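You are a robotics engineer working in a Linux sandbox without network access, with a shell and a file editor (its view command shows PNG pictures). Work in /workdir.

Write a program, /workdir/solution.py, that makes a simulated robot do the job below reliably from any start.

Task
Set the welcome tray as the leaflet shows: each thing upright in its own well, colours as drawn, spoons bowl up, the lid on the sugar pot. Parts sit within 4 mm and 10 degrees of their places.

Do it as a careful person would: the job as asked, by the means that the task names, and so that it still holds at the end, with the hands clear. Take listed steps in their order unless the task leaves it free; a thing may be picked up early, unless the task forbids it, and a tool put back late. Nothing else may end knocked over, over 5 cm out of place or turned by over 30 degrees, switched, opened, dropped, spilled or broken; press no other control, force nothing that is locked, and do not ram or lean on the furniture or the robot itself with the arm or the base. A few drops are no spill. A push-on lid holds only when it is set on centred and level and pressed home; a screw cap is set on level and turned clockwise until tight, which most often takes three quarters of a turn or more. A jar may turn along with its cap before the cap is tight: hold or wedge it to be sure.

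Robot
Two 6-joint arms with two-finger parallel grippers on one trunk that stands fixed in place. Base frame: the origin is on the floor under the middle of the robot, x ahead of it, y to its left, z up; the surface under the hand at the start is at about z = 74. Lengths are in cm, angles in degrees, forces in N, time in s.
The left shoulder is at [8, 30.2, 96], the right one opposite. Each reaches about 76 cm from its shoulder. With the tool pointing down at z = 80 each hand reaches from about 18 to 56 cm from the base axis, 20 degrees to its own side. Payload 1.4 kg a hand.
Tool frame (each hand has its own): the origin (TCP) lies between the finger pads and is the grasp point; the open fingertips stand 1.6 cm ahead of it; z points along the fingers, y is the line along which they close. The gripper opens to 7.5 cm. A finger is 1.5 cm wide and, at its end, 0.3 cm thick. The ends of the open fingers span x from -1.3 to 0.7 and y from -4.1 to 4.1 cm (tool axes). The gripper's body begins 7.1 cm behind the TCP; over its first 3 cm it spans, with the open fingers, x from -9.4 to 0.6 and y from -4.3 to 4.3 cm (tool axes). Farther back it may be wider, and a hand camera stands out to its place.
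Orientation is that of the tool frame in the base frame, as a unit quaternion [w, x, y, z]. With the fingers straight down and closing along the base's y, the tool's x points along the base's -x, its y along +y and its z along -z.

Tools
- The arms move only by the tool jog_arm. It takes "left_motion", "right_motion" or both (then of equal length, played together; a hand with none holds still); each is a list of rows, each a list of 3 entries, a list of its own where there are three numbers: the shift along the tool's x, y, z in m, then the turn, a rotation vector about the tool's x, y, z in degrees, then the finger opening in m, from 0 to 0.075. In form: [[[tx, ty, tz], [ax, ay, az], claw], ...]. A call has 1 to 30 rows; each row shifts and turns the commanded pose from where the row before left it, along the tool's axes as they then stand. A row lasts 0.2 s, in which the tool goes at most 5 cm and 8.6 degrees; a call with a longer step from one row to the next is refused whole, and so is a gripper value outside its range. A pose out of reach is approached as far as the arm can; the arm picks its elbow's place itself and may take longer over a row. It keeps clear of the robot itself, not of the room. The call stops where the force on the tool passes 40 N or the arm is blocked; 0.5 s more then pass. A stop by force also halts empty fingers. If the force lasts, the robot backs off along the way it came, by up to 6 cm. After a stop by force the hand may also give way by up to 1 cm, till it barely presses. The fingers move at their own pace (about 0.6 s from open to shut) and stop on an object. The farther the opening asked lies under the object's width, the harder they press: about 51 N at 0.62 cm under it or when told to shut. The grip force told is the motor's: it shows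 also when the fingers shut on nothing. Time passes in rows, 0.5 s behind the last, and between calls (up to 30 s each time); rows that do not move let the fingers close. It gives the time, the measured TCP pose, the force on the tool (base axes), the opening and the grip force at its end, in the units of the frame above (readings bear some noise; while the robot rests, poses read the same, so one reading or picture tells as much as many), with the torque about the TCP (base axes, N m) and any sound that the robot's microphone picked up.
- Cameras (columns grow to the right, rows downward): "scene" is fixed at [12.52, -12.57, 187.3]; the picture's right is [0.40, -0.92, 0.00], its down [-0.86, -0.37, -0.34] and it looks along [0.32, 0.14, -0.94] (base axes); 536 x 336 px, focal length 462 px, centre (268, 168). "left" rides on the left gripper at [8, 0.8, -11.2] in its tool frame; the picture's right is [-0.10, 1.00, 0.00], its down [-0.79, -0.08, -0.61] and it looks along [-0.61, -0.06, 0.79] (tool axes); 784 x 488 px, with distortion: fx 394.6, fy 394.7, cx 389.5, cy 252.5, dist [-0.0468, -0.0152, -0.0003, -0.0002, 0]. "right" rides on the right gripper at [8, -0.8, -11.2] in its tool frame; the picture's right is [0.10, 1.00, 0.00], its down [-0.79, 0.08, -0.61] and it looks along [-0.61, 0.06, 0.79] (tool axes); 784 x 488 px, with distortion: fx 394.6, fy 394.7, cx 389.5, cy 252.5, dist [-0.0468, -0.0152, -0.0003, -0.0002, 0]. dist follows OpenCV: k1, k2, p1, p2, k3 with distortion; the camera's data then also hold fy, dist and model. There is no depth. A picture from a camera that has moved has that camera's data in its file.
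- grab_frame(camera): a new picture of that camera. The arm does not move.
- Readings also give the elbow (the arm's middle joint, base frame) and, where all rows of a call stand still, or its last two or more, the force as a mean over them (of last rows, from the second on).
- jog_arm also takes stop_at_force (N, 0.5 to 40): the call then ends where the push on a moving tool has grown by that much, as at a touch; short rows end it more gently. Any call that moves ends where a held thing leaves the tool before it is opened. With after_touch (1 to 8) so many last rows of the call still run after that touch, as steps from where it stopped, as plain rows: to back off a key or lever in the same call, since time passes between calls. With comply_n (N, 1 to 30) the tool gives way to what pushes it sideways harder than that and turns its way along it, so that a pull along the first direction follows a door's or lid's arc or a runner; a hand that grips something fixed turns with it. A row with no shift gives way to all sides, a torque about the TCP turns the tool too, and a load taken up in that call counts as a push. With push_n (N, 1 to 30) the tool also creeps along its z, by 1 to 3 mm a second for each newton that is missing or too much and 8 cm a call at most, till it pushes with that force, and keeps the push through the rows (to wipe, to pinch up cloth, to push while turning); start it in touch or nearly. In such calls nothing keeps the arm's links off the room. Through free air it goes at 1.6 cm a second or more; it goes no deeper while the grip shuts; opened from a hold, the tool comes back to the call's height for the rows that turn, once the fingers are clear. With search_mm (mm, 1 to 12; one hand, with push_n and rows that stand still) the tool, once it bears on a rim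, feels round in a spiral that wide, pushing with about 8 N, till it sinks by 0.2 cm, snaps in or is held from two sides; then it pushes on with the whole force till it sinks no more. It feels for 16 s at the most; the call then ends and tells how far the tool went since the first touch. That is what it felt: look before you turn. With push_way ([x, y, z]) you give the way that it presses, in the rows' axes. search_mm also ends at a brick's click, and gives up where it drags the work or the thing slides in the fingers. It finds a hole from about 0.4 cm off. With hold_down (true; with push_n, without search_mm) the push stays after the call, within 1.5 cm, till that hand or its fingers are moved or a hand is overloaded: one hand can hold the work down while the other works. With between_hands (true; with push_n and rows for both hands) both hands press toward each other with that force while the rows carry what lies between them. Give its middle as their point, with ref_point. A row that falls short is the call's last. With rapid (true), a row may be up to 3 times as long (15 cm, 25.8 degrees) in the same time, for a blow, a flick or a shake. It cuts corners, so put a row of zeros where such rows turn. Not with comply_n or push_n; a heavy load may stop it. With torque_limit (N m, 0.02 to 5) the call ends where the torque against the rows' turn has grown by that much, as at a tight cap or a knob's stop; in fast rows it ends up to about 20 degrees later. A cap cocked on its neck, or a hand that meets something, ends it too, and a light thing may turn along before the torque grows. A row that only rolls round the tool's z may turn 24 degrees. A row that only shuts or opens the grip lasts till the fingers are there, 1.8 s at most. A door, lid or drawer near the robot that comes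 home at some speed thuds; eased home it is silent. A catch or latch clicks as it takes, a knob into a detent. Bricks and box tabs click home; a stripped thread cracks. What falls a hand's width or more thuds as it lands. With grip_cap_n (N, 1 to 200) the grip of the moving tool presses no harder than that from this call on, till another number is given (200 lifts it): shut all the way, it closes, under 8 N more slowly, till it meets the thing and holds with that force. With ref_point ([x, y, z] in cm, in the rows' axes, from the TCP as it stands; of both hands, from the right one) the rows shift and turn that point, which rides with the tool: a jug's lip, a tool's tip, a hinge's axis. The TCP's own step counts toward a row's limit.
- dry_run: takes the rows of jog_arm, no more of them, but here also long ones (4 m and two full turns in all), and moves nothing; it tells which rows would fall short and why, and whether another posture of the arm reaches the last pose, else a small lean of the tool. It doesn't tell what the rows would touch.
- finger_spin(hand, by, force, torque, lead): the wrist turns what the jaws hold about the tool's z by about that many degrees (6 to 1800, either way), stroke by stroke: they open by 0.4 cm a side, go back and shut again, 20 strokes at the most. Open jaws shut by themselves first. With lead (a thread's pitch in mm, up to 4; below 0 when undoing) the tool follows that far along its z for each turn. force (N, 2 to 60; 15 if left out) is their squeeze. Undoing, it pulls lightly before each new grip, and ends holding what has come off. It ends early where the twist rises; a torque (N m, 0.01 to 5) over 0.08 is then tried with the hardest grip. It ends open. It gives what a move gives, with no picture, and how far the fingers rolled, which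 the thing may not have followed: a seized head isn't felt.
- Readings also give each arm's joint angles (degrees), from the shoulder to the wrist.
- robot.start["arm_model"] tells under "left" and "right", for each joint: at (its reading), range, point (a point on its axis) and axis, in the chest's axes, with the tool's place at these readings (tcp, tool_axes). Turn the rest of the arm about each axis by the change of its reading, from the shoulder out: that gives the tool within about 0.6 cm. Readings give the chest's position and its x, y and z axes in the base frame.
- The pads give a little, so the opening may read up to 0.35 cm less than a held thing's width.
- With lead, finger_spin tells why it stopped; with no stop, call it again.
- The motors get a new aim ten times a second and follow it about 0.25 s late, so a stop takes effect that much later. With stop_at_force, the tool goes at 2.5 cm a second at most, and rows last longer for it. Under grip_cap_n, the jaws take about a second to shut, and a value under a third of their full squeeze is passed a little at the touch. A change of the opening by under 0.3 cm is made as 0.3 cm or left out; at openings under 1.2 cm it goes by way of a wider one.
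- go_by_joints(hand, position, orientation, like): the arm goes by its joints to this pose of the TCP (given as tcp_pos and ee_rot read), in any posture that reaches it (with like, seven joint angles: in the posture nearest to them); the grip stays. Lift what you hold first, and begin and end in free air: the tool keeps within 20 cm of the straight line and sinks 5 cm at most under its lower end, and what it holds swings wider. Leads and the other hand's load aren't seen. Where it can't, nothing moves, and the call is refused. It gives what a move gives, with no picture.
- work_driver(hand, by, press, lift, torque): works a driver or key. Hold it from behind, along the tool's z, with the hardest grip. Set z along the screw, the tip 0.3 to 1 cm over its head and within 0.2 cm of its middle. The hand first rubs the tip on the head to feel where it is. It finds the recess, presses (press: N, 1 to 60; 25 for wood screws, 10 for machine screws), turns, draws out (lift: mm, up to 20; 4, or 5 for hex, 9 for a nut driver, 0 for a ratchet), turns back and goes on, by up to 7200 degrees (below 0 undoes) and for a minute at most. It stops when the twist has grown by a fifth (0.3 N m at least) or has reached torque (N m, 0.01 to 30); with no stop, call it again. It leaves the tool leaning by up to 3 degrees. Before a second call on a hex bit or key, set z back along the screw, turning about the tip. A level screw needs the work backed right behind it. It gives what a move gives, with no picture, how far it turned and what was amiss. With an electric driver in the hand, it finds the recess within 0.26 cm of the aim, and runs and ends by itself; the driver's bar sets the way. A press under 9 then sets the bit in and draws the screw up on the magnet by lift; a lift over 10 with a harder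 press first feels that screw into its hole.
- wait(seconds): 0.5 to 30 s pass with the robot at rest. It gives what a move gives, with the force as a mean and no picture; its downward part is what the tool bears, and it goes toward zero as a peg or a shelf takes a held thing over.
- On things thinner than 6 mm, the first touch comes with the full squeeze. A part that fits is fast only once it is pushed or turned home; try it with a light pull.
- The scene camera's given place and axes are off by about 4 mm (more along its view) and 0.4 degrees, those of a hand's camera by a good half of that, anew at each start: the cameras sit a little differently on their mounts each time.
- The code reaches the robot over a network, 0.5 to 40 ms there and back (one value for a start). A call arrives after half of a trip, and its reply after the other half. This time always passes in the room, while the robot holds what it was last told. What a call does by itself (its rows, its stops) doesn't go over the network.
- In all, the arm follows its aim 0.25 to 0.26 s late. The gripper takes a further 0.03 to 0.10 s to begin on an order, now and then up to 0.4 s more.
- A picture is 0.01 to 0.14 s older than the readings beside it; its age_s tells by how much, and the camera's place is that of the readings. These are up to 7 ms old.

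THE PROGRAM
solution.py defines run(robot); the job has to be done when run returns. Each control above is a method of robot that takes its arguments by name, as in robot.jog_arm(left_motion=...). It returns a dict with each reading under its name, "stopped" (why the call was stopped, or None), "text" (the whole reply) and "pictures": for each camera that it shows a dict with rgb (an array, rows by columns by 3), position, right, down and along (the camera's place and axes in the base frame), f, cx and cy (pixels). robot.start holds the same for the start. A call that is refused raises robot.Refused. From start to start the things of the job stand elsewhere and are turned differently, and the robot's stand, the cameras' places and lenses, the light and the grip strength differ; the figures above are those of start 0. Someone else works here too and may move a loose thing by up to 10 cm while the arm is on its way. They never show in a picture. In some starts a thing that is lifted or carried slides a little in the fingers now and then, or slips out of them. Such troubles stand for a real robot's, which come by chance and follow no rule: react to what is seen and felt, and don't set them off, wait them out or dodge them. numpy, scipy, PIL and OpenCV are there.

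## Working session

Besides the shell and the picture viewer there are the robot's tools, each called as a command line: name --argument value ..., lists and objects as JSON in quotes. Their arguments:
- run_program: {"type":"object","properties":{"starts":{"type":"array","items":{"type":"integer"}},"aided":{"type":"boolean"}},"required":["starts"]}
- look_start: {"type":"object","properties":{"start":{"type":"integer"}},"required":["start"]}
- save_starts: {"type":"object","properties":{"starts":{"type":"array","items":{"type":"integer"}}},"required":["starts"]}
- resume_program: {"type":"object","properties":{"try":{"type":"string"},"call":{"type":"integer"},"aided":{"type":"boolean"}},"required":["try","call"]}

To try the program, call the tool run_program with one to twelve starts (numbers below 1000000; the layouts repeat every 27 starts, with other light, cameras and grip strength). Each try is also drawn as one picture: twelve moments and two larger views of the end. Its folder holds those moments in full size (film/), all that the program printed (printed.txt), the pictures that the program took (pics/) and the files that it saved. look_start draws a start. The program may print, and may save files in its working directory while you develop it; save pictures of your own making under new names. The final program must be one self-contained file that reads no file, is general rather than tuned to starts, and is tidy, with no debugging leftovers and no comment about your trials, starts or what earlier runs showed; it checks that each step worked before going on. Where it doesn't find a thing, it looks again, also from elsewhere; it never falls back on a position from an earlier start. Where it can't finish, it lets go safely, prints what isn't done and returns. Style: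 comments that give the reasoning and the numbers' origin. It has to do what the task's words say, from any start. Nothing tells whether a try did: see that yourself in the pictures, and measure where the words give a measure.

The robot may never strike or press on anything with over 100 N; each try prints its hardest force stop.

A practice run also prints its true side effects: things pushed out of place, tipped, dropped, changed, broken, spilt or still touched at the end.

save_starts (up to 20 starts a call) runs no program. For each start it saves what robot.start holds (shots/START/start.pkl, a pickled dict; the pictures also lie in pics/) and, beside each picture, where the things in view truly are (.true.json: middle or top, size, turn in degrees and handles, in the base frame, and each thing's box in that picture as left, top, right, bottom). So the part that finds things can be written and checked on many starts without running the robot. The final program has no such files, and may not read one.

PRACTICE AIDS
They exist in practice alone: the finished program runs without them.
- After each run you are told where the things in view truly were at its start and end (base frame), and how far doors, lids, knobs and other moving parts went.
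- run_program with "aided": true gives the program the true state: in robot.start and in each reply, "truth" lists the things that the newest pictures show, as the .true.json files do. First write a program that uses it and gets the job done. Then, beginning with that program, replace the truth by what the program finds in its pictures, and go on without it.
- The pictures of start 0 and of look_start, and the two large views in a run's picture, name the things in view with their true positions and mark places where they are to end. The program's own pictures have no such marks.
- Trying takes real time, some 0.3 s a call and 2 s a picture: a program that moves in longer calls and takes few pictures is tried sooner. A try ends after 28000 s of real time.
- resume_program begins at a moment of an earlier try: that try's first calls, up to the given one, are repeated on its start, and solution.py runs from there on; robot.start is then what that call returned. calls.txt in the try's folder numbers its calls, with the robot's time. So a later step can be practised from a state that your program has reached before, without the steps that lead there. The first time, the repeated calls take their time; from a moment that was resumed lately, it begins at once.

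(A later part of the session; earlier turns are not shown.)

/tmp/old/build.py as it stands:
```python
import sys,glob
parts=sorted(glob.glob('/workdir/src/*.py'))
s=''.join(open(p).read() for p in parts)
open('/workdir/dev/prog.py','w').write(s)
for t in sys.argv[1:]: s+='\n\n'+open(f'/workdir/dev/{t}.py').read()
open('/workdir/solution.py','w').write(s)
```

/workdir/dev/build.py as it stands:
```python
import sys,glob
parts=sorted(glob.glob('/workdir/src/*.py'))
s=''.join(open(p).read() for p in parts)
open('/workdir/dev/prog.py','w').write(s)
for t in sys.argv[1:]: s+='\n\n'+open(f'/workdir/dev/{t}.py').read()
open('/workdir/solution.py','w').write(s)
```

```bash
cd /workdir; sed -n 1,400p src/60_job.py
```

```text
# ------------------------------------------------------------------------------------- the job

PRESS = 0.5             # how far the aim leads when setting down: about 2.5 N
PINCH = 9.0             # N; a grip so light that the card can turn into line with it


class Job:
    def __init__(self, robot):
        self.robot, self.rng = robot, np.random.default_rng(0)
        # Till the tray is found, it is taken to stand in the middle of where it may.
        self.arms = [Arm(robot, name, shift(-48, 12)) for name in ("right", "left")]
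        self.arms[0].other, self.arms[1].other = self.arms[::-1]
        self.things = []
        self.last_seen = None               # where a thing went missing, till it has been looked for

    # ---- what is known

    @property
    def missing(self):
        names = [sort_of(step) for step in STEPS]
        for thing in self.things:
            names.remove(thing.name)
        return names

    @property
    def undone(self):
        return [step for step in STEPS if not self.placed(step)]

    def placed(self, step):
        """The thing that fulfils a step.  A cup's well is round, so its handle needs a check of its own."""
        return next((t for t in self.things if t.seat == step and (t.name != "cup" or angle_between(t.pose[:3, 0], -X) < 6)), None)

    def at_rest(self, *without):
        return [t for t in self.things if t not in without and all(t is not arm.load for arm in self.arms)]

    def blockers(self, *without):
        return FIXED + [b for thing in self.at_rest(*without) for b in thing.blockers()]

    def room(self, *without, blind=False):
        """What the hands must keep clear of.  `blind` allows for the tallest thing at any spot."""
        prisms = [prism(*PLATFORM[:2], PLATFORM[2] + 1.5, self.arms[0].base), prism(*MAT, MAT_Z), prism(*TRAY, TRAY_Z),
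                  prism(*RACK, RACK_Z), prism(*CLOTHS)]
        prisms += [p for thing in self.at_rest(*without) for p in thing.prisms()]
        return Obstacles(prisms + [prism(*TABLE, 87.0)] * blind)

    def lose(self, thing):
        self.things.remove(thing)
        self.last_seen = thing.centre

    # ---- travelling

    def go(self, arm, joints, room):
        path = route(arm, arm.joints, joints, room, arm.balls())
        if path is None or not arm.allows(path):
            return False
        arm.follow(path)
        return True

    def park(self, arm):
        """Off to the arm's own side, out of the other's way and of the pictures; if the other bars the way, it goes first."""
        for mover, column in itertools.product((arm, arm.other, arm), ([50, 27, 27, 80, 0, 0], [60, 32, 30, 70, 0, 0])):
            if not (arm.parked or mover.parked):
                joints = from_column(column) * (SIDE[mover.name], 1, 1, 1, 1, 1)
                mover.parked = self.go(mover, joints, self.room(blind=bool(self.missing)))
        if not arm.parked:
            raise Trouble(f"the {arm.name} arm finds no way to its side")

    # ---- looking

    def perches(self, arm, count):
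        """Random postures high over everything, and the camera's poses in them."""
        column = self.rng.uniform([-85, 14, 14, 55, -40, -112], [35, 51, 36, 120, 40, 112], (4 * count, 6))
        joints = from_column(column * (SIDE[arm.name], 1, 1, 1, 1, 1))
        joints = joints[arm.slack(joints) > 3]
        joints = joints[self.room(blind=True).clearance(arm.pose_at(joints), hand_balls(FULLY_OPEN)[::3]) > 1.9][:count]
        return joints, arm.pose_at(joints) @ arm.mount

    def outlooks(self, arm, points):
        """Postures to look from, their cameras' places, and how well each shows each point."""
        joints, cameras = self.perches(arm, 1200)
        rays = points - cameras[:, None, :3, 3]
        free = arm.lens.free_mask(arm.mount, FULLY_OPEN, margin=22)
        quality = lookup(free, arm.lens.project(rays @ cameras[:, :3, :3])).astype(float)
        # Far and flat views count for less, and those over the platform's edge for nothing.
        quality *= np.minimum(36 / np.linalg.norm(rays, axis=-1), 1) ** 2 * np.clip((62 - angle_between(rays, -Z)) / 22, 0, 1)
        crossing = apply(inv(arm.base), points + rays / rays[..., 2:] * (PLATFORM[2] - points[:, 2:]))
        return joints, cameras[:, :3, 3], quality * (crossing[..., 0] > PLATFORM[0][1] + 1)

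    def perch(self, arm, joints, merit):
        """Goes to the posture of most merit that can be reached; gives its number, or None."""
        arm.opening = FULLY_OPEN
        return next((k for k in np.argsort(-merit)[:40] if merit[k] > 0 and self.go(arm, joints[k], self.room(blind=True))), None)

    def look_from(self, arm, joints, merit):
        k = self.perch(arm, joints, merit)
        if k is None:
            raise Trouble(f"the {arm.name} arm finds no way to look")
        return k, arm.look(self.blockers())

    def calibrate(self, arm):
        """Views of the whole tray from very different postures bring out the joints' errors."""
        joints, _, quality = self.outlooks(arm, grid(np.arange(-10.0, 11, 2.5), np.arange(-17.5, 18, 2.5), [TRAY_Z]))
        shows, views = quality.mean(1), []
        apart = np.full(len(joints), 150.0)
        while arm.calibration.sightings < 4:
            if len(views) == 12:
                raise Trouble(f"the {arm.name} camera does not make out the tray")
            k, view = self.look_from(arm, joints, shows ** 2 * apart)
            apart = np.minimum(apart, np.linalg.norm((joints - joints[k]) * (1, 1, 1, 1, 1.5, 0.5), axis=1))
            views.append(view)
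        return views

    def cover(self, arm, points, need, most):
        """Looks till each point has been seen as often as `need` says, which it counts down."""
        joints, eyes, quality = self.outlooks(arm, points)
        views = []
        while len(views) < most:
            gain = np.minimum(quality, need).sum(1)
            if gain.max() < 0.012 * len(points):
                break
            self.park(arm.other)
            k, view = self.look_from(arm, joints, gain / (1 + abs(joints - arm.joints).max(1) / 400))
            need -= np.minimum(quality[k], need)
            quality *= np.clip(np.linalg.norm(eyes - eyes[k], axis=1) / 12, 0, 1)[:, None]
            views.append(view)
        return views

    def watch(self, centre, radius, most):
        """Views of a round part of the table from several sides; the nearer arm takes the first ones."""
        points = grid(*[np.arange(low, high, 2.5) for low, high in TABLE], [TRAY_Z])
        distance = np.linalg.norm(points[:, :2] - centre[:2], axis=1)
        points = points[distance < distance.min() + radius]
        need, views = np.full(len(points), 2.5), []
        for arm in sorted(self.arms, key=lambda a: np.linalg.norm(a.calibration.foot[:2, 3] - centre[:2])):
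            if need.mean() > 0.6:
                views += self.cover(arm, points, need, most)
        return views

    def locate_tray(self):
        """Finds the tray in the scene camera's picture; if need be with the arms out of the way."""
        picture = self.robot.start["pictures"]["scene"]
        for _ in range(3):
            base = find_tray(picture)
            if base is not None:
                for arm in self.arms:
                    arm.calibration = Calibration(base @ arm.foot_in_base)
                return
            for arm in self.arms:
                self.park(arm)
            picture = self.robot.grab_frame(camera="scene")["pictures"]["scene"]
        raise Trouble("the tray is not in sight")

    def survey(self):
        """Calibrates both arms and finds all the things."""
        points = grid(*[np.arange(low, high, 3) for low, high in TABLE], [TRAY_Z])
        points = points[~inside(points, TRAY, -1) & (points[:, 0] < MAT[0][1] + 1)]
        views = []
        for arm in self.arms:
            self.park(arm.other)
            own = points[points[:, 1] * SIDE[arm.name] > -3]
            new = self.calibrate(arm) + self.cover(arm, own, np.full(len(own), 2.0), 9)
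            arm.find_fingers(new)
            for view in new:
                arm.realign(view, self.blockers())
            views += new
        self.things = [Thing(sort_of(slot), SEATS[slot][0], slot) for slot in SLOTS]
        for thing in self.at_rest():
            self.confirm(thing, views)
        self.things += find_things(self.missing, views, self.things, self.rng)
        if self.missing:
            self.search()

    def search(self):
        """Looks for the missing things: round the spot where one went missing, then everywhere."""
        areas = [(self.last_seen, 15, 4)] * (self.last_seen is not None) + [(np.zeros(2), 100, 9)]
        views = []
        for area in areas:
            views += self.watch(*area)
            for thing in self.at_rest():
                if not thing.seat:
                    self.confirm(thing, views)
            # The lid on the pot and the thin things in their slots don't stand out by their colours.
            for seat, (pose, _) in SEATS.items():
                name = sort_of(seat)
                vacant = name in self.missing and all(thing.seat != seat for thing in self.things)
                if vacant and (self.placed("pot") if name == "lid" else not KINDS[name].stands):
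                    seen = self.sighting(Thing(name, pose), views)
                    if seen and seen.share > PLAIN:
                        self.things.append(seen)
            self.things += find_things(self.missing, views, self.things, self.rng)
            self.last_seen = None
            if not self.missing:
                return

    def sighting(self, thing, views):
        """The thing as the views show it near its known pose; None if they don't show that place."""
        under = self.placed("pot") if thing.name == "lid" and inside(thing.centre, TRAY) else None
        others = [b for other in self.at_rest(thing, under) if np.linalg.norm(other.centre - thing.centre) < 25 for b in other.blockers()]
        views = best_views([view.without(others) for view in views], thing.centre, 0.7 * thing.kind.size, 4, 0.45)
        blockers = self.blockers(thing)
        if not views:
            return None
        seen = reconsider(examine(thing.name, thing.pose, views, blockers, 0.7, known=True), views, blockers)
        # The open pot's rim passes for the lid's outline, but its sugar not for the lid's colour.
        if under and seen.colour < 0.35:
            seen.share = seen.evidence = 0
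        return seen

    def confirm(self, thing, views):
        """Measures a thing anew.  True if it is there, False if it is gone, None if the views can't tell."""
        # The lid hides most of the pot, and vouches for it.
        if thing.seat == "pot" and self.placed("lid") or not (seen := self.sighting(thing, views)):
            return None
        # Glossy things mirror their surroundings, so a good outline is enough; a fair one needs the colours too.
        if seen.share + max(seen.colour, seen.colour / 4) > 0.6 and seen.share > 0.3:
            thing.pose, thing.seat = seen.pose, seen.seat
            return True
        if seen.share + seen.colour < (0.1 if thing.seat else 0.35) and seen.shown > 0.3 * thing.kind.size ** 2:
            self.lose(thing)
            return False
        return None

    def review(self, thing, views):
        """Whether a thing is seen where the hand is going; raises Trouble if it or a neighbour is gone."""
        near = [other for other in self.at_rest(thing) if not other.seat and np.linalg.norm(other.centre - thing.centre) < 12]
        found = {other: self.confirm(other, views) for other in [thing] + near}
        for other, there in found.items():
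            if there is False:
                raise Trouble(f"the {other.name} is not where it was")
        return found[thing]

    def call_witness(self, arm):
        """Brings the other arm's camera to where it sees the held thing from a second side, if it can.

        The hand's own camera rides with the thing, so it tells little about its distance and its swivel.
        """
        other = arm.other
        other.opening = FULLY_OPEN
        points = apply(arm.tool @ arm.hold, arm.load.kind.points[:30])
        centre = points.mean(0)
        joints, cameras = self.perches(other, 6000)
        free = other.lens.free_mask(other.mount, FULLY_OPEN, margin=15)

        def framed(spots):
            return lookup(free, other.lens.project((spots - cameras[:, None, :3, 3]) @ cameras[:, :3, :3])).mean(1)

        # The thing has to be in the picture now and once it is down, and so should be some landmarks.
        rays = centre - cameras[:, :3, 3]
        parallax = np.linalg.norm(np.cross(unit(rays), unit(centre - (arm.tool @ arm.mount)[:3, 3])), axis=1)
        area = np.maximum(-unit(rays) @ (arm.tool @ arm.hold)[:3, :3] @ arm.load.kind.areas.T, 0).sum(1)
        merit = (framed(np.r_[points, points - 3.5 * Z]) ** 8 * np.clip(framed(LANDMARKS[::20, :3]), 0.05, 0.3) * area
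                 * (parallax / np.maximum(np.linalg.norm(rays, axis=1), 25)) ** 2)
        merit[np.argsort(-merit)[500:]] = 0
        # The working arm needs room to rise, too.
        work = np.array([arm.raised(arm.joints, height) for height in (-4, 0, 4, 8)])
        busy, likely = np.vstack([arm.bulk(q) for q in work[1::2]]), np.nonzero(merit)[0]
        blockers = [(PLATE, arm.base, 0.8)] + arm.fingers() + [b for b in self.blockers() if np.linalg.norm(b[1][:2, 3] - centre[:2]) < 14]
        for k, gap in zip(likely, other.apart(joints[likely], work)):
            eye = cameras[k, :3, 3]
            hidden = (np.linalg.norm(np.cross(busy[:, None, :3] - eye, unit(points - eye)), axis=-1) < busy[:, 3:]).any(0)
            for solid, pose, grow in blockers if gap > 3 else ():
                hidden |= solid.hides(pose, eye, points, grow)
            merit[k] *= (gap > 3) * max(0.8 - hidden.mean(), 0) ** 2
        self.perch(other, joints, merit)

    def look_on(self):
        """Views by the arms that are at work."""
        return [arm.look(self.blockers()) for arm in self.arms if not arm.parked]

    def view_load(self, arm):
        """Views in which the fingers are not masked out, and all that may hide the thing between them."""
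        views = [view.without([]) for view in self.look_on()]
        for view in views:
            view.free = view.with_fingers
        return views, self.blockers() + arm.fingers() + arm.other.fingers()

    def check_load(self, arm, bumped=False):
        """Looks, and measures how the thing lies between the fingers; gives whether it has slid.

        A thing that has `bumped` on a rim has likely swivelled, so less evidence is asked for that.
        """
        views, blockers = self.view_load(arm)
        thing, tool, before = arm.load, arm.tool, arm.hold
        axes = np.kron(np.eye(2), tool[:3, :3])

        def fit(hold, slide, swivel):
            """The pads fix the thing across them; it may slide between them and swivel about their axis."""
            carry = lever(apply(tool @ hold, thing.kind.middle) - apply(tool, PAD)) @ axes
            doubt = carry @ spread((slide, 0.05, slide), (1, swivel, 1)) @ carry.T
            pose, _, share = fit_outline(thing.kind, tool @ hold, doubt, views, blockers, 0.5)
            return share, inv(tool) @ pose

        def slid(slides, swivels, hinge=0):
            x, z, swivel = grid(slides, slides, swivels).T
            return shift(PAD[0] + x, 0, PAD[2] + z) @ turn(X, hinge) @ turn(Y, swivel) @ shift(*-PAD) @ before

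        def bordered(holds):
            pinched = (holds @ shift(z=10.5))[:, 2, 3] < FINGER[0, 0] + 0.1
            return holds[np.argmax(pinched * border_contrast(tool @ holds, views[arm is self.arms[0]]))]

        # The outline is easily mistaken for an edge inside it, such as that of a bright top.
        if thing.name == "card" and len(views) > 1:
            # A card that is pinched by its very top may hinge there, but that needs good evidence.
            fits = [fit(bordered(slid(np.arange(-1.2, 1.3, 0.15), np.arange(-10, 11), hinge)), 0.1, 1.5) for hinge in range(-4, 5, 2)]
            thing.share, hold = max(fits, key=lambda result: result[0] - abs(result[1][1, 3]) / 4)
        else:
            starts = [before @ shift(z=up) for up in (0, 0.4, -0.4)] + list(slid([0], [-18, -9, 9, 18])) * bumped
            fits = [fit(start, *((0.2, 3) if len(views) > 1 else (0.04, 0.5))) for start in starts]
            handicaps = [0, 0.15, 0.15] + [0.05 if len(views) > 1 else 0.2] * 4
            thing.share, hold = fits[np.argmax([share - handicap for (share, _), handicap in zip(fits, handicaps)])]
        if thing.share < 0.8:
            holds = slid(np.arange(-1.5, 1.6, 0.5), np.arange(-42, 43, 7))
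            likeliest = holds[np.argsort(-support(thing.kind, tool @ holds, views, 200)[0])[:4]]
            # A capsule may also have been mistaken end for end.
            flipped = [end_for_end(thing.kind, before)] * ("capsule" in thing.name)
            share, other = max((fit(start, 0.4, 6) for start in [before, *likeliest, *flipped]), key=lambda result: result[0])
            if share > max(thing.share + 0.3 / len(views), 0.5):
                thing.share, hold = share, other
        if thing.kind.dotted and (dots := dot_contrast(thing.kind, tool @ hold, views, blockers)) < 0.5:
            share, other = fit(end_for_end(thing.kind, hold), 0.3, 3)
            if dot_contrast(thing.kind, tool @ other, views, blockers) > max(dots + 0.6, 0.3):
                thing.share, hold = share, other
        if thing.share > 0.3:
            arm.hold = hold
        thing.pose = tool @ arm.hold
        change = between(shift(*-PAD) @ before, shift(*-PAD) @ arm.hold)
        return np.linalg.norm(change[:3]) > 0.7 or np.linalg.norm(change[3:]) > 6

    # ---- handling

    def plans(self, step, tried):
        """Plans for a step, the cheapest first; after them plans that clear a neighbour out of the way."""
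        goal = SEATS[step][0].copy()
        if step == "lid":
            goal[:2, 3] = (goal[:2, 3] + self.placed("pot").pose[:2, 3]) / 2
        things = [t for t in self.things if t.name == sort_of(step) and not (t.seat in STEPS and t.seat != step)]
        in_the_well = [t for t in self.at_rest(self.placed("pot")) if np.linalg.norm(t.centre[:2] - goal[:2, 3]) < 3 and t.seat in (None, step)]
        if any(t in things for t in in_the_well):
            things = [t for t in things if t in in_the_well]
        elif in_the_well:
            yield self.clearing(in_the_well[0], in_the_well[0], tried)
        yield from sorted((Plan(t, [goal], step, self.arms, self.room(t), tried) for t in things), key=lambda plan: plan.cost)
        for thing in things:
            near = sorted((t for t in self.at_rest(thing) if t.kind.stands and np.linalg.norm(t.centre - thing.centre) < 14),
                          key=lambda t: np.linalg.norm(t.centre - thing.centre) + 6 * bool(t.seat))[:5]
            for group in [[other] for other in near] + [near]:
                if np.isfinite(Plan(thing, [goal], step, self.arms, self.room(thing, *group), tried).cost):
                    yield from (self.clearing(other, thing, tried) for other in group)

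    def clearing(self, other, thing, tried):
        """A plan that stands another thing well away from one that it hinders."""
        spots = [pose for pose in resting_places(other, self.room()) if pose[2, 2] > 0.9 and np.linalg.norm(pose[:3, 3] - thing.centre) > 13]
        return Plan(other, spots[:40], None, self.arms, self.room(other), tried)

    def first_move(self, plan):
        """The rows of the plan's best first move whose ends the arm is really allowed to reach, if any."""
        for _ in range(25):
            if not np.isfinite(plan.cost):
                break
            take, leave = plan.first_move()
            arm = self.arms[take["arm"]]
            self.park(arm.other)
            for row in (take, leave):
                over = arm.raised(row["joints"], 6)
                path = route(arm, arm.joints, over, plan.room, hand_balls(plan.grips["span"][take["grip"]] + TAKE))
                if path is None or not arm.allows(np.vstack([path, np.linspace(over, row["joints"], 4)])):
                    plan.forbid(row)
                    break
            else:
                return take, leave
        return None

    def widest(self, tool, thing, least):
        """An opening for the fingers round a thing: up to 1 cm more than the least, where there is room."""
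        openings = np.minimum(least + np.array([0, 0.35, 0.7, 1.0]), FULLY_OPEN)
        gaps = self.room(thing).clearance(np.array([tool] * 4), hand_balls(openings))
        return openings[gaps >= np.minimum((openings - least) / 2 + 0.4, gaps[0])].max()

    def approach(self, arm, thing, pose, grip):
        """Brings the open hand over a thing, measuring it on the way; gives the tool's pose for the grip."""
        tool, before = pose @ grip["tool"], thing.pose
        arm.opening = self.widest(tool, thing, grip["span"] + TAKE)
        clear = headroom(tool, thing, 0.9)
        # The first look is from above the tallest thing, in case one has been moved here.
        views = []
        for height in (max(MAT_Z + 9 - tool[2, 3], clear) + 3, clear):
            if not self.go(arm, arm.raised(arm.solve(tool), height), self.room()):
                raise Trouble(f"no way to the {thing.name}")
            views.append(arm.look(self.blockers()))
            # From here the card is seen edge-on and a cup's handle hardly at all; once seated they are known better.
            if thing.name in ("card", "cup") and thing.seat:
                continue
            seen = self.review(thing, views)
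            tool = thing.pose @ inv(before) @ pose @ grip["tool"]
            gap = self.room(thing).clearance(tool[None], hand_balls(grip["span"] + TAKE))[0]
            if arm.slack(arm.solve(tool)) < 0 or gap < 0.02 or np.linalg.norm(between(before, thing.pose)[3:]) > 15:
                raise Trouble(f"the {thing.name} needs another grip")
            if not (seen or thing.seat or thing.doubted or height > clear):
```

```bash
cd /workdir; sed -n 400,760p src/60_job.py
```

```text
            if not (seen or thing.seat or thing.doubted or height > clear):
                thing.doubted = True
                self.confirm(thing, self.watch(thing.centre, 6, 3))
                raise Trouble(f"the {thing.name} had to be looked at from elsewhere")
        return tool

    def pick(self, arm, thing, tool, grip):
        """Grips a thing and lifts it off."""
        up, clear = way_up(tool), headroom(tool, thing, 0.6)
        arm.opening = self.widest(tool, thing, grip["span"] + TAKE)
        for height in (clear, min(clear - 0.3, 0.8), 0):
            arm.glide(shift(*height * up) @ tool)
        for allowed in (0.12, 0.25, 0.4):
            if np.linalg.norm(between(tool, arm.tool)[:3]) > allowed:
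                arm.glide(tool)
        if np.linalg.norm(between(tool, arm.tool)[:3]) > 0.6:
            self.lose(thing)
            raise Trouble(f"the fingers met something at the {thing.name}")
        gripping = arm.tool
        arm.shut(PINCH if thing.name == "card" else squeeze(thing))
        # The pads give by up to 0.35 cm; a card that stands askew between them keeps them apart.
        if not max(grip["width"] - 0.6, 0.04) < arm.width < grip["width"] + (0.9 if thing.name == "card" else 0.35):
            self.lose(thing)
            raise Trouble(f"the fingers shut at {arm.width:.1f} cm on the {thing.name}")
        # The fingers have centred the thing and squared it with their pads; the hand sinks a little while they shut.
        planned = inv(grip["tool"])
        found = inv(gripping if thing.name == "card" else arm.tool) @ tool @ planned
        arm.hold = nudge(planned, between(planned, found) * (1, 0, 1, 0, 1, 0))
        arm.load, arm.gripped, thing.seat, thing.doubted = thing, grip["width"], None, False
        if thing.kind.stands:
            self.lift(arm, 3)
        else:
            self.draw_out(arm)

    def lift(self, arm, by):
        """Lifts the held thing straight up, and makes sure that it has come free."""
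        target = shift(z=by) @ arm.tool
        arm.glide(target, touching=True)
        if arm.tool[2, 3] < target[2, 3] - 1:
            arm.relax()
            self.draw_out(arm)

    @staticmethod
    def draw_out(arm):
        """Lifts a thing out of a narrow slot.

        Slanting fingers wring its top toward the robot, which jams it like a drawer; so the wrist
        leans outward, by no more than it takes for the thing to come a little.  Between these
        pulls the lightly pinched card leans as far as the slot lets it.  Thus it is in line with
        the pads before it is free, and doesn't snap out of them.
        """
        joints, start, pull = arm.joints, arm.tool, 0.5

        def haul(by, tilt):
            tool = arm.pose_at(arm.raised(joints, (to_column(arm.joints) - to_column(joints))[2] + by))
            arm.glide(swung(tool, tilt - tilt_of(tool)), touching=True)

        while arm.tool[2, 3] < start[2, 3] + 2.2:
            if pull > 3:
                arm.open(arm.gripped + TAKE)
                arm.glide(start, touching=True)
                raise Trouble(f"the {arm.load.name} is stuck")
            if arm.width > arm.gripped + 0.02:
                haul(0.3, tilt_of(arm.tool) - 2)
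            settled = arm.tool
            for lead in np.arange(0, 11, 1.5):
                haul(pull, tilt_of(settled) + lead)
                if arm.tool[2, 3] > settled[2, 3] + 0.15:
                    break
            else:
                pull += 0.3
        arm.shut(squeeze(arm.load))

    def set_down(self, arm, target, depth):
        """Lowers the held thing to a pose that lies `depth` below a rim.

        True if it got there, False if it doesn't go in, None if it has slid in the fingers.
        """
        def off():
            return (arm.tool @ arm.hold)[:3, 3] - target[:3, 3]

        def bring(height, touching=False):
            arm.glide(shift(*aside, height) @ target @ inv(arm.hold), 0.6, touching)

        def sink():
            """Goes down till the thing stalls, most gently at the rim and the floor; true if at the floor."""
            for _ in range(8):
                height = off()[2]
                bring(height - PRESS * (1 if min(height, abs(height - depth)) < 0.5 else 2), touching=True)
                if off()[2] > height - 0.15:
                    break
            return off()[2] < (depth / 2 if depth else 0.9)

        # An error of measurement would spoil every attempt alike, so the later ones aim a little aside.
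        for attempt, aside in enumerate(((0, 0), (0, 0), (0.25, 0), (-0.12, 0.22), (-0.12, -0.22))):
            if self.check_load(arm, bumped=attempt > 0):
                return None
            # What can't be made out between the fingers is rather set down in the open and taken anew.
            if depth and arm.load.kind.stands and arm.load.share < 0.4:
                return False
            for height in (1, 0.5, 0.25) if depth else (1,):
                bring(depth + height)
            bring(depth - PRESS, touching=True)
            down = sink()
            if depth and not down:
                arm.stir(0.4)
                down = sink()
            if down and not depth:
                return True
            if down:
                self.check_load(arm)
                if np.linalg.norm(np.maximum(off(), (-np.inf, -np.inf, 0))) < 0.45 and angle_between((arm.tool @ arm.hold)[:3, 2], Z) < 8:
                    return True
            self.lift(arm, depth + 1.8 - off()[2])
        return False

    def slot_in(self, arm, seat, tilt):
        """Brings the card into a slot, where the tool has that tilt in the end; answers as set_down does.

        The card leans with the tool, and one corner of its foot is the lowest.  That corner is
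        pushed across the slot like a chisel, so that it digs in, and then along to the slot's end.
        """
        (home, depth), side = SEATS[seat], SIDE[arm.name]
        corner, roll = np.array([-0.1, 4.5 * side, 0]), 6 * side
        end = apply(home, corner * Y) + depth * Z
        # Leaning by three quarters of the tilt, the card needs no more reach than upright.
        attitude = turn(X, -roll) @ turn(Y, -0.75 * tilt) @ shift(*-corner)

        def bring(across, along, height, swing=0.0, touching=True):
            arm.glide(swung(shift(*end + (across, along * side, height)) @ attitude @ inv(arm.hold), swing), 0.3, touching)

        def off():
            return (apply(arm.tool @ arm.hold, corner) - end) * (1, side, 1)

        def press(across, along):
            """Presses the corner down till it stalls; gives its height."""
            for _ in range(4):
                height = off()[2]
                bring(across, along, min(height, 0) - 0.6)
                if off()[2] > height - 0.2:
                    break
            return off()[2]

        def catch(most):
            """Lands the corner behind the slot and drags it across; true once it is in and at the slot's end."""
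            for height in (0.8, 0.4):
                bring(0.35, -0.4, height, touching=False)
            top, start = press(0.35, -0.4), off()[0]
            # The wrist is so soft that the corner slides only when the hand has gone well ahead.
            for ahead in np.arange(-0.4, most, 0.2):
                bring(start - ahead, -0.4, top - 0.2, swing=-3)
                if press(min(off()[0], start), -0.4) < top - 0.17 or off()[0] < -0.6:
                    break
            # If it has stayed where it was, it may have landed in the slot; the slot's end will tell.
            # Pressed down, the corner is wedged; it slides along only once it has been eased up.
            for ease in (0.15, 0.25, 0.35):
                across, _, height = off()
                for lift in (0, ease):
                    bring(across, 1.2, height + lift)
                if off()[1] > 0.7 or press(across, 0.3) > max(top - 0.17, -0.3):
                    break
                self.check_load(arm)
                if abs(off()[0]) > 0.5:
                    break
                if off()[1] > -0.2:
                    return True
            return False

        for attempt in range(8):
            bring(0.35, -0.4, 1.5, touching=False)
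            if self.check_load(arm):
                return None
            if not catch(0.7 + 0.2 * attempt):
                self.lift(arm, 1.5 - off()[2])
                continue
            # Once it is let go, the card rolls about that corner till its whole foot is down.
            arm.hold = arm.hold @ shift(*corner) @ turn(X, roll) @ shift(*-corner)
            if self.stand_up(arm, seat, tilt):
                return True
            arm.shut(PINCH)
            arm.gripped = 0.2
            self.draw_out(arm)
        return False

    def stand_up(self, arm, seat, tilt):
        """Opens the fingers to a fork and pushes the caught card's top upright; true if it has sunk by its own weight."""
        arm.relax()
        # Let go straight from a hard pinch, the wedged card would pop out.
        arm.shut(PINCH)
        arm.open(1.2)
        # The fingers go a little deeper over the card, however far it has slid out of them.
        arm.hold = arm.hold @ shift(z=apply(inv(arm.hold), FINGER[0, 0] * Z)[2] - CARD_PINCH + 1.1)
        arm.glide(shift(z=0.3) @ askew(seat, 0.875 * tilt, 0.375 * tilt) @ inv(arm.hold), 0.5)
        # If it doesn't sink, 3.4 cm of the card stand askew between the fingers.
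        arm.open(max(0.6 + 3.4 * np.tan(np.radians(tilt)), 1.5))
        for lean, height in ((0, 0.2), (-4, 0.1), (0, 0)):
            arm.glide(shift(z=height) @ askew(seat, tilt, lean) @ inv(arm.hold), 0.5)
        arm.load.pose = SEATS[seat][0]
        seen = examine("card", arm.load.pose, *self.view_load(arm), 0.9)
        if not (seen.seat and seen.share > PLAIN):
            return False
        arm.hold = inv(arm.tool) @ seen.pose
        return True

    def release(self, arm, least):
        """Opens the fingers and takes them up off the thing."""
        thing = arm.load
        thing.pose = arm.tool @ arm.hold
        arm.relax()
        arm.open(self.widest(arm.tool, thing, least))
        arm.load = None
        tool = arm.tool
        clear = headroom(tool, thing, 1.5)
        arm.glide(shift(*min(clear, 3) * way_up(tool)) @ tool)
        arm.rise(max(clear - 3, 0) + 2)

    def deliver(self, arm, plan, opening):
        """Sets the held thing down at the best place that takes it."""
        thing, failed = arm.load, set()
        for attempt in range(10):
            try:
                self.park(arm.other)
                targets = [t for t in plan.targets(arm, opening, self.room()) if t[2] not in failed]
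                for target, joints, place in targets[:30]:
                    seat = plan.seats.get(place)
                    depth = SEATS[seat][1] if seat else 0
                    if self.go(arm, arm.raised(joints, depth + 2), self.room()):
                        break
                else:
                    failed.update(t[2] for t in targets[:30])
                    continue
                try_to(self.call_witness, arm)
                if thing.name == "card" and seat:
                    arrived = self.slot_in(arm, seat, angle_between(target[:3, 2], Z))
                else:
                    arrived = self.set_down(arm, target, depth)
            except Trouble as trouble:
                if not arm.gripped:
                    raise
                print(trouble)
                arm.rise(3)
                arrived = False
            if arrived:
                thing.seat = seat
                self.release(arm, opening)
                # A cup's heading takes views from several sides.
                self.confirm(thing, self.watch(thing.centre, 6, 4) if thing.name == "cup" else self.look_on())
                self.park(arm.other)
                return
            if arrived is False:
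                print(f"the {thing.name} does not go down there")
                # A flat thing that is laid down can't be picked up again, so it is rather tried anew.
                if thing.kind.stands or attempt % 3 == 2:
                    failed.add(place)
        raise Trouble(f"no way to set the {thing.name} down")

    def recover(self):
        """Brings the hands up and empty; what they still hold is first lowered till it rests on something."""
        upper, lower = sorted(self.arms, key=lambda arm: (bool(arm.load), -arm.tool[2, 3]))
        for action, arm in ((self.withdraw, upper), (self.park, upper), (self.ground, lower), (self.withdraw, lower)):
            try_to(action, arm)

    def ground(self, arm):
        for _ in range(30 if arm.load and arm.gripped else 0):
            height = arm.tool[2, 3]
            arm.glide(shift(z=-1) @ arm.tool, touching=True)
            if arm.tool[2, 3] > height - 0.3:
                break

    def withdraw(self, arm):
        if arm.load:
            arm.load.pose = arm.tool @ arm.hold
            self.lose(arm.load)
            arm.load = None
        if arm.opening == 0:
            arm.open(arm.width + 1.2)
        if arm.tool[2, 3] < 89:
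            arm.rise(90 - arm.tool[2, 3])

    def advance(self, step, tried):
        """Makes one move toward a step; False if there is none to be made."""
        for plan in self.plans(step, tried):
            rows = self.first_move(plan)
            if rows:
                arm, grip = self.arms[rows[0]["arm"]], plan.grips[rows[0]["grip"]]
                try:
                    tool = self.approach(arm, plan.thing, plan.poses[rows[0]["pose"]], grip)
                finally:
                    tried.append(rows[0])
                tried.append(rows[1])
                self.pick(arm, plan.thing, tool, grip)
                self.deliver(arm, plan, grip["span"] + RELEASE)
                return True
        return False

    def fulfil(self, step):
        """Works on a step till it is done, for twelve moves at most."""
        tried, searches = [], 0
        for _ in range(12):
            try:
                if self.last_seen is not None:
                    self.search()
                if self.placed(step):
                    return
                if not self.advance(step, tried):
                    print(f"{step}: nothing found that can be moved there")
                    if searches == 2:
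                        return
                    searches += 1
                    # What seems out of reach may be mismeasured or mistaken.
                    for thing in [t for t in self.things if t.name == sort_of(step) and not t.seat]:
                        self.lose(thing)
                    self.search()
            except Trouble as trouble:
                print(f"{step}: {trouble}")
                self.recover()

    def work(self):
        self.locate_tray()
        self.survey()
        for _ in range(3):
            for step in STEPS:
                if step != "lid" or self.placed("pot"):
                    self.fulfil(step)
            views = self.watch(np.zeros(2), 17, 4)
            for thing in self.at_rest():
                self.confirm(thing, views)
            if not self.undone:
                return


def squeeze(thing):
    """The grip's force: light cartons bear 20 N; the spoon and the card get twice that, lest they swivel."""
    return 20.0 if thing.kind.stands else 40.0


def headroom(tool, thing, gap):
    """How far the tool has to rise for its fingertips to clear a thing's top by a gap."""
    return apply(thing.pose, thing.kind.hull.corners)[:, 2].max() + gap - apply(tool, FINGER[0, 0] * Z)[2]


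def try_to(action, *arguments):
    """Does something whose failure must not keep the rest from being done."""
    try:
        action(*arguments)
    except Trouble as trouble:
        print(trouble)


def run(robot):
    job = Job(robot)
    try_to(job.work)
    job.recover()
    for arm in job.arms:
        try_to(job.park, arm)
    print("Not done: " + ", ".join(job.undone) if job.undone else "The tray is set.")
```

```bash
cd /workdir; cat dev/xp.py; echo ------; cat dev/xc.py; echo ------; tail -60 solution.py; cat dev/res.sh
```

```text
# experiments from the moment before the card is let go
def _see(J,arm,tag):
    views,bl=J.view_load(arm);K=KINDS['card'];R=[];c=np.array([0,-4.5,0])
    for lean in (-3,4,10,16,22,27):
        for d,roll in ((.2,0),(.3,6),(.8,0),(1.6,0)):
            p,_,s=fit_outline(K,shift(10.25,-2.5,77.4-d)@turn(X,roll)@turn(Y,-lean)@shift(*-c),spread(.3,4),views,bl,.6);R.append((s,p))
    s,p=max(R,key=lambda r:r[0]);T=arm.tool
    tips=apply(T,np.array([[0.1,k*arm.width/2,1.6] for k in (1,-1)]))-(10.25,2,77.4);tips=tips[np.argsort(tips[:,0])]
    _print(tag,f's{s:.2f} lean {np.degrees(np.arcsin(-p[0,2])):.1f}',(apply(p,c)-(10.25,-2.5,77.4)).round(2),(apply(p,-c)-(10.25,6.5,77.4)).round(2),f'w{arm.width} f{arm.reply["right_finger_force"]} tilt {tilt_of(T):.1f}',*[f'[{np.degrees(np.arctan2(-t[0],t[2])):.1f} r{np.hypot(t[0],t[2]):.2f}]' for t in tips])
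def _work(J):
    _restore(J,_RES); _G.R.n=487; _G.budget=700
    f=open(_RES.rsplit('/',1)[0]+'/log.pkl','rb')
    while True:
        n,kw,r=_pk.load(f)
        if n=='note' and kw['kind']=='state' and kw['pic']==98 and kw['extra']: break
    for a in J.arms:
        a.note(a.to_joints(a.reading())); a.aim=a.dragged=a.read; a.parked=False; a.width=a.reply[a.name+'_width']
    arm=J.arms[0]; arm.opening=0; arm.load=[t for t in J.things if t.name=='card'][0]; arm.load.seat=None; arm.gripped=.2; arm.hold=kw['extra']['arms']['right']['hold']
    _exp(J,arm)
    raise _Abort()
Job.work=_work
------
# only the card, several times
def _work(J):
    if _RES: _restore(J,_RES)
    else: J.locate_tray(); J.survey()
    _G.maxtr=6; _G.budget=_G.R.n+_CB
    J.fulfil('card')
    for k in range(_AGAIN):
        if J.placed('card'):
            _log('===== again')
            try: J.advance('card',[])
            except Trouble as t:
                print(t); J.recover(); J.fulfil('card')
    raise _Abort()
Job.work=_work
_RES=None;_AGAIN=1;_CB=250
_ex=examine
def examine(name,g,v,b,reach=.5,known=False):
    r=_ex(name,g,v,b,reach,known)
    if name=='card' and _G.J.arms[0].load: _log('  slotfit',between(SEATS['card'][0],r.pose),r.seat,f's{r.share:.2f}')
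    return r
def _cn(arm,T): return apply(T@arm.hold,np.array([-.1,4.5*SIDE[arm.name],0]))-(10.25,2+4.5*SIDE[arm.name],77.4)
def _a_gl(arm,r,b,t,*a,**k):
    if arm.load and arm.load.name=='card':
        near=abs(arm.tool[1,3])<15
        _log('     cc','aim',_cn(arm,t) if near else t[:3,3],'is',_cn(arm,arm.tool) if near else arm.tool[:3,3],'w',arm.width,'f',arm.reply[arm.name+'_finger_force'])
_wrap(Arm,'glide',_a_gl)
_wrap(Job,'check_load',lambda J,r,b,arm:_log('     cc seen',_cn(arm,arm.tool),between(np.eye(4),arm.load.pose)[3:]))
_wrap(Job,'confirm',lambda J,r,b,th,v:_log('     cardpose',between(SEATS['card'][0],_G.seen.pose)) if th.name=='card' and _G.seen and th.seat!='card 2' else None)
------
    if globals().get('_RES'):
        p=_pk.load(open(_RES.rsplit('/',1)[0]+'/log.pkl','rb'))[2]['pictures']
        _G.R.start={**robot.start,'pictures':{k:{**v,'rgb':cv2.imdecode(v['rgb'],1)} for k,v in p.items()}}
    try: _run(_G.R)
    except _Abort: _log('ABORT'); _print('aborted')
    except Exception: _log(_tb.format_exc()); _print('Error')
    _log('END',f'cpu {_tm.process_time():.0f}')
_wrap(Job,'slot_in',lambda J,r,b,arm,s,t:_log(' DOWN',r,(arm.tool@arm.hold)[:3,3]-SEATS[s][0][:3,3]),lambda J,arm,s,t:_log(' PUT',SEATS[s][0][:3,3],SEATS[s][1],f'lean {t:.0f}',arm.solve(askew(s,t)@inv(arm.hold)).round()))

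def _a_wit(J,r,b,arm):
    c=apply(arm.tool@arm.hold,arm.load.kind.middle);e=[c-(a.tool@a.mount)[:3,3] for a in (arm,arm.other)]
    _log('  witness','NONE' if arm.other.parked else f'dist {np.linalg.norm(e[1]):.0f} angle {angle_between(*e):.0f} slant {angle_between(e[1],-Z):.0f}',f'cpu {_tm.process_time()-b:.1f}')
_wrap(Job,'call_witness',_a_wit,lambda *a:_tm.process_time())
# ---- saved states for resume_program
_AF=('play','read','aim','dragged','width','opening','given_mount','mount','mat_rgb','parked','foot_in_base')
def _save(J,step):
    _pk.dump(dict(step=step,n=_G.R.n,pic=_G.pic,o=_G.o,base=J.arms[0].base,rng=J.rng,last=J.last_seen,things=[(t.name,t.pose,t.seat,t.doubted) for t in J.things],
        arms=[(dict(a.calibration.__dict__),{k:getattr(a,k) for k in _AF},a.lens.__dict__) for a in J.arms]),open(f'job_{_G.R.n}.pk','wb'))
_wrap(Job,'fulfil',None,lambda J,s:None if J.placed(s) else _save(J,s))
def _restore(J,path):
    S=_pk.load(open(path,'rb')); _G.R.n,_G.pic,_G.o=S['n'],S['pic'],S['o']; J.rng,J.last_seen=S['rng'],S['last']
    for n,p,s,d in S['things']:
        J.things.append(Thing(n,p,s)); J.things[-1].doubted=d
    for a,(c,f,l) in zip(J.arms,S['arms']):
        a.calibration.__dict__.update(c); a.__dict__.update(f); a.lens.__dict__.update(l); a.reply=_G.R.start
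    return S['step']


# experiments from the moment before the card is let go
def _see(J,arm,tag):
    views,bl=J.view_load(arm);K=KINDS['card'];R=[];c=np.array([0,-4.5,0])
    for lean in (-3,4,10,16,22,27):
        for d,roll in ((.2,0),(.3,6),(.8,0),(1.6,0)):
            p,_,s=fit_outline(K,shift(10.25,-2.5,77.4-d)@turn(X,roll)@turn(Y,-lean)@shift(*-c),spread(.3,4),views,bl,.6);R.append((s,p))
    s,p=max(R,key=lambda r:r[0]);T=arm.tool
    tips=apply(T,np.array([[0.1,k*arm.width/2,1.6] for k in (1,-1)]))-(10.25,2,77.4);tips=tips[np.argsort(tips[:,0])]
    _print(tag,f's{s:.2f} lean {np.degrees(np.arcsin(-p[0,2])):.1f}',(apply(p,c)-(10.25,-2.5,77.4)).round(2),(apply(p,-c)-(10.25,6.5,77.4)).round(2),f'w{arm.width} f{arm.reply["right_finger_force"]} tilt {tilt_of(T):.1f}',*[f'[{np.degrees(np.arctan2(-t[0],t[2])):.1f} r{np.hypot(t[0],t[2]):.2f}]' for t in tips])
def _work(J):
    _restore(J,_RES); _G.R.n=487; _G.budget=700
    f=open(_RES.rsplit('/',1)[0]+'/log.pkl','rb')
    while True:
        n,kw,r=_pk.load(f)
        if n=='note' and kw['kind']=='state' and kw['pic']==98 and kw['extra']: break
    for a in J.arms:
        a.note(a.to_joints(a.reading())); a.aim=a.dragged=a.read; a.parked=False; a.width=a.reply[a.name+'_width']
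    arm=J.arms[0]; arm.opening=0; arm.load=[t for t in J.things if t.name=='card'][0]; arm.load.seat=None; arm.gripped=.2; arm.hold=kw['extra']['arms']['right']['hold']
    _exp(J,arm)
    raise _Abort()
Job.work=_work
_RES='/workdir/runs/052_start22/job_428.pk';_AGAIN=1;_CB=100

def _exp(J,arm):
    arm.shut(3);_see(J,arm,'pinch')
    T0=arm.tool;piv=np.array([10.25,0,77.2]);p0=apply(T0,1.1*Z)
    for k,a in enumerate((4,8,12,16,20,24,28)):
        T=shift(*piv)@turn(Y,a)@shift(*-piv)@T0
        p=apply(T,1.1*Z);p=p-unit((p-piv)*(1,0,1))*(0.2+0.03*a)
        arm.glide(shift(*p)@turn(Y,-a/3)@shift(*-p0)@T0,.5,True);_see(J,arm,a)
    arm.relax();_see(J,arm,'relax')
    arm.open(2);_see(J,arm,'open')
# res.sh RUN N [again] [budget]: build for resume
python build.py rec spy ${5:-xw}; echo "_RES='/workdir/runs/$1/job_$2.pk';_AGAIN=${3:-1};_CB=${4:-200}" >> ../solution.py
```

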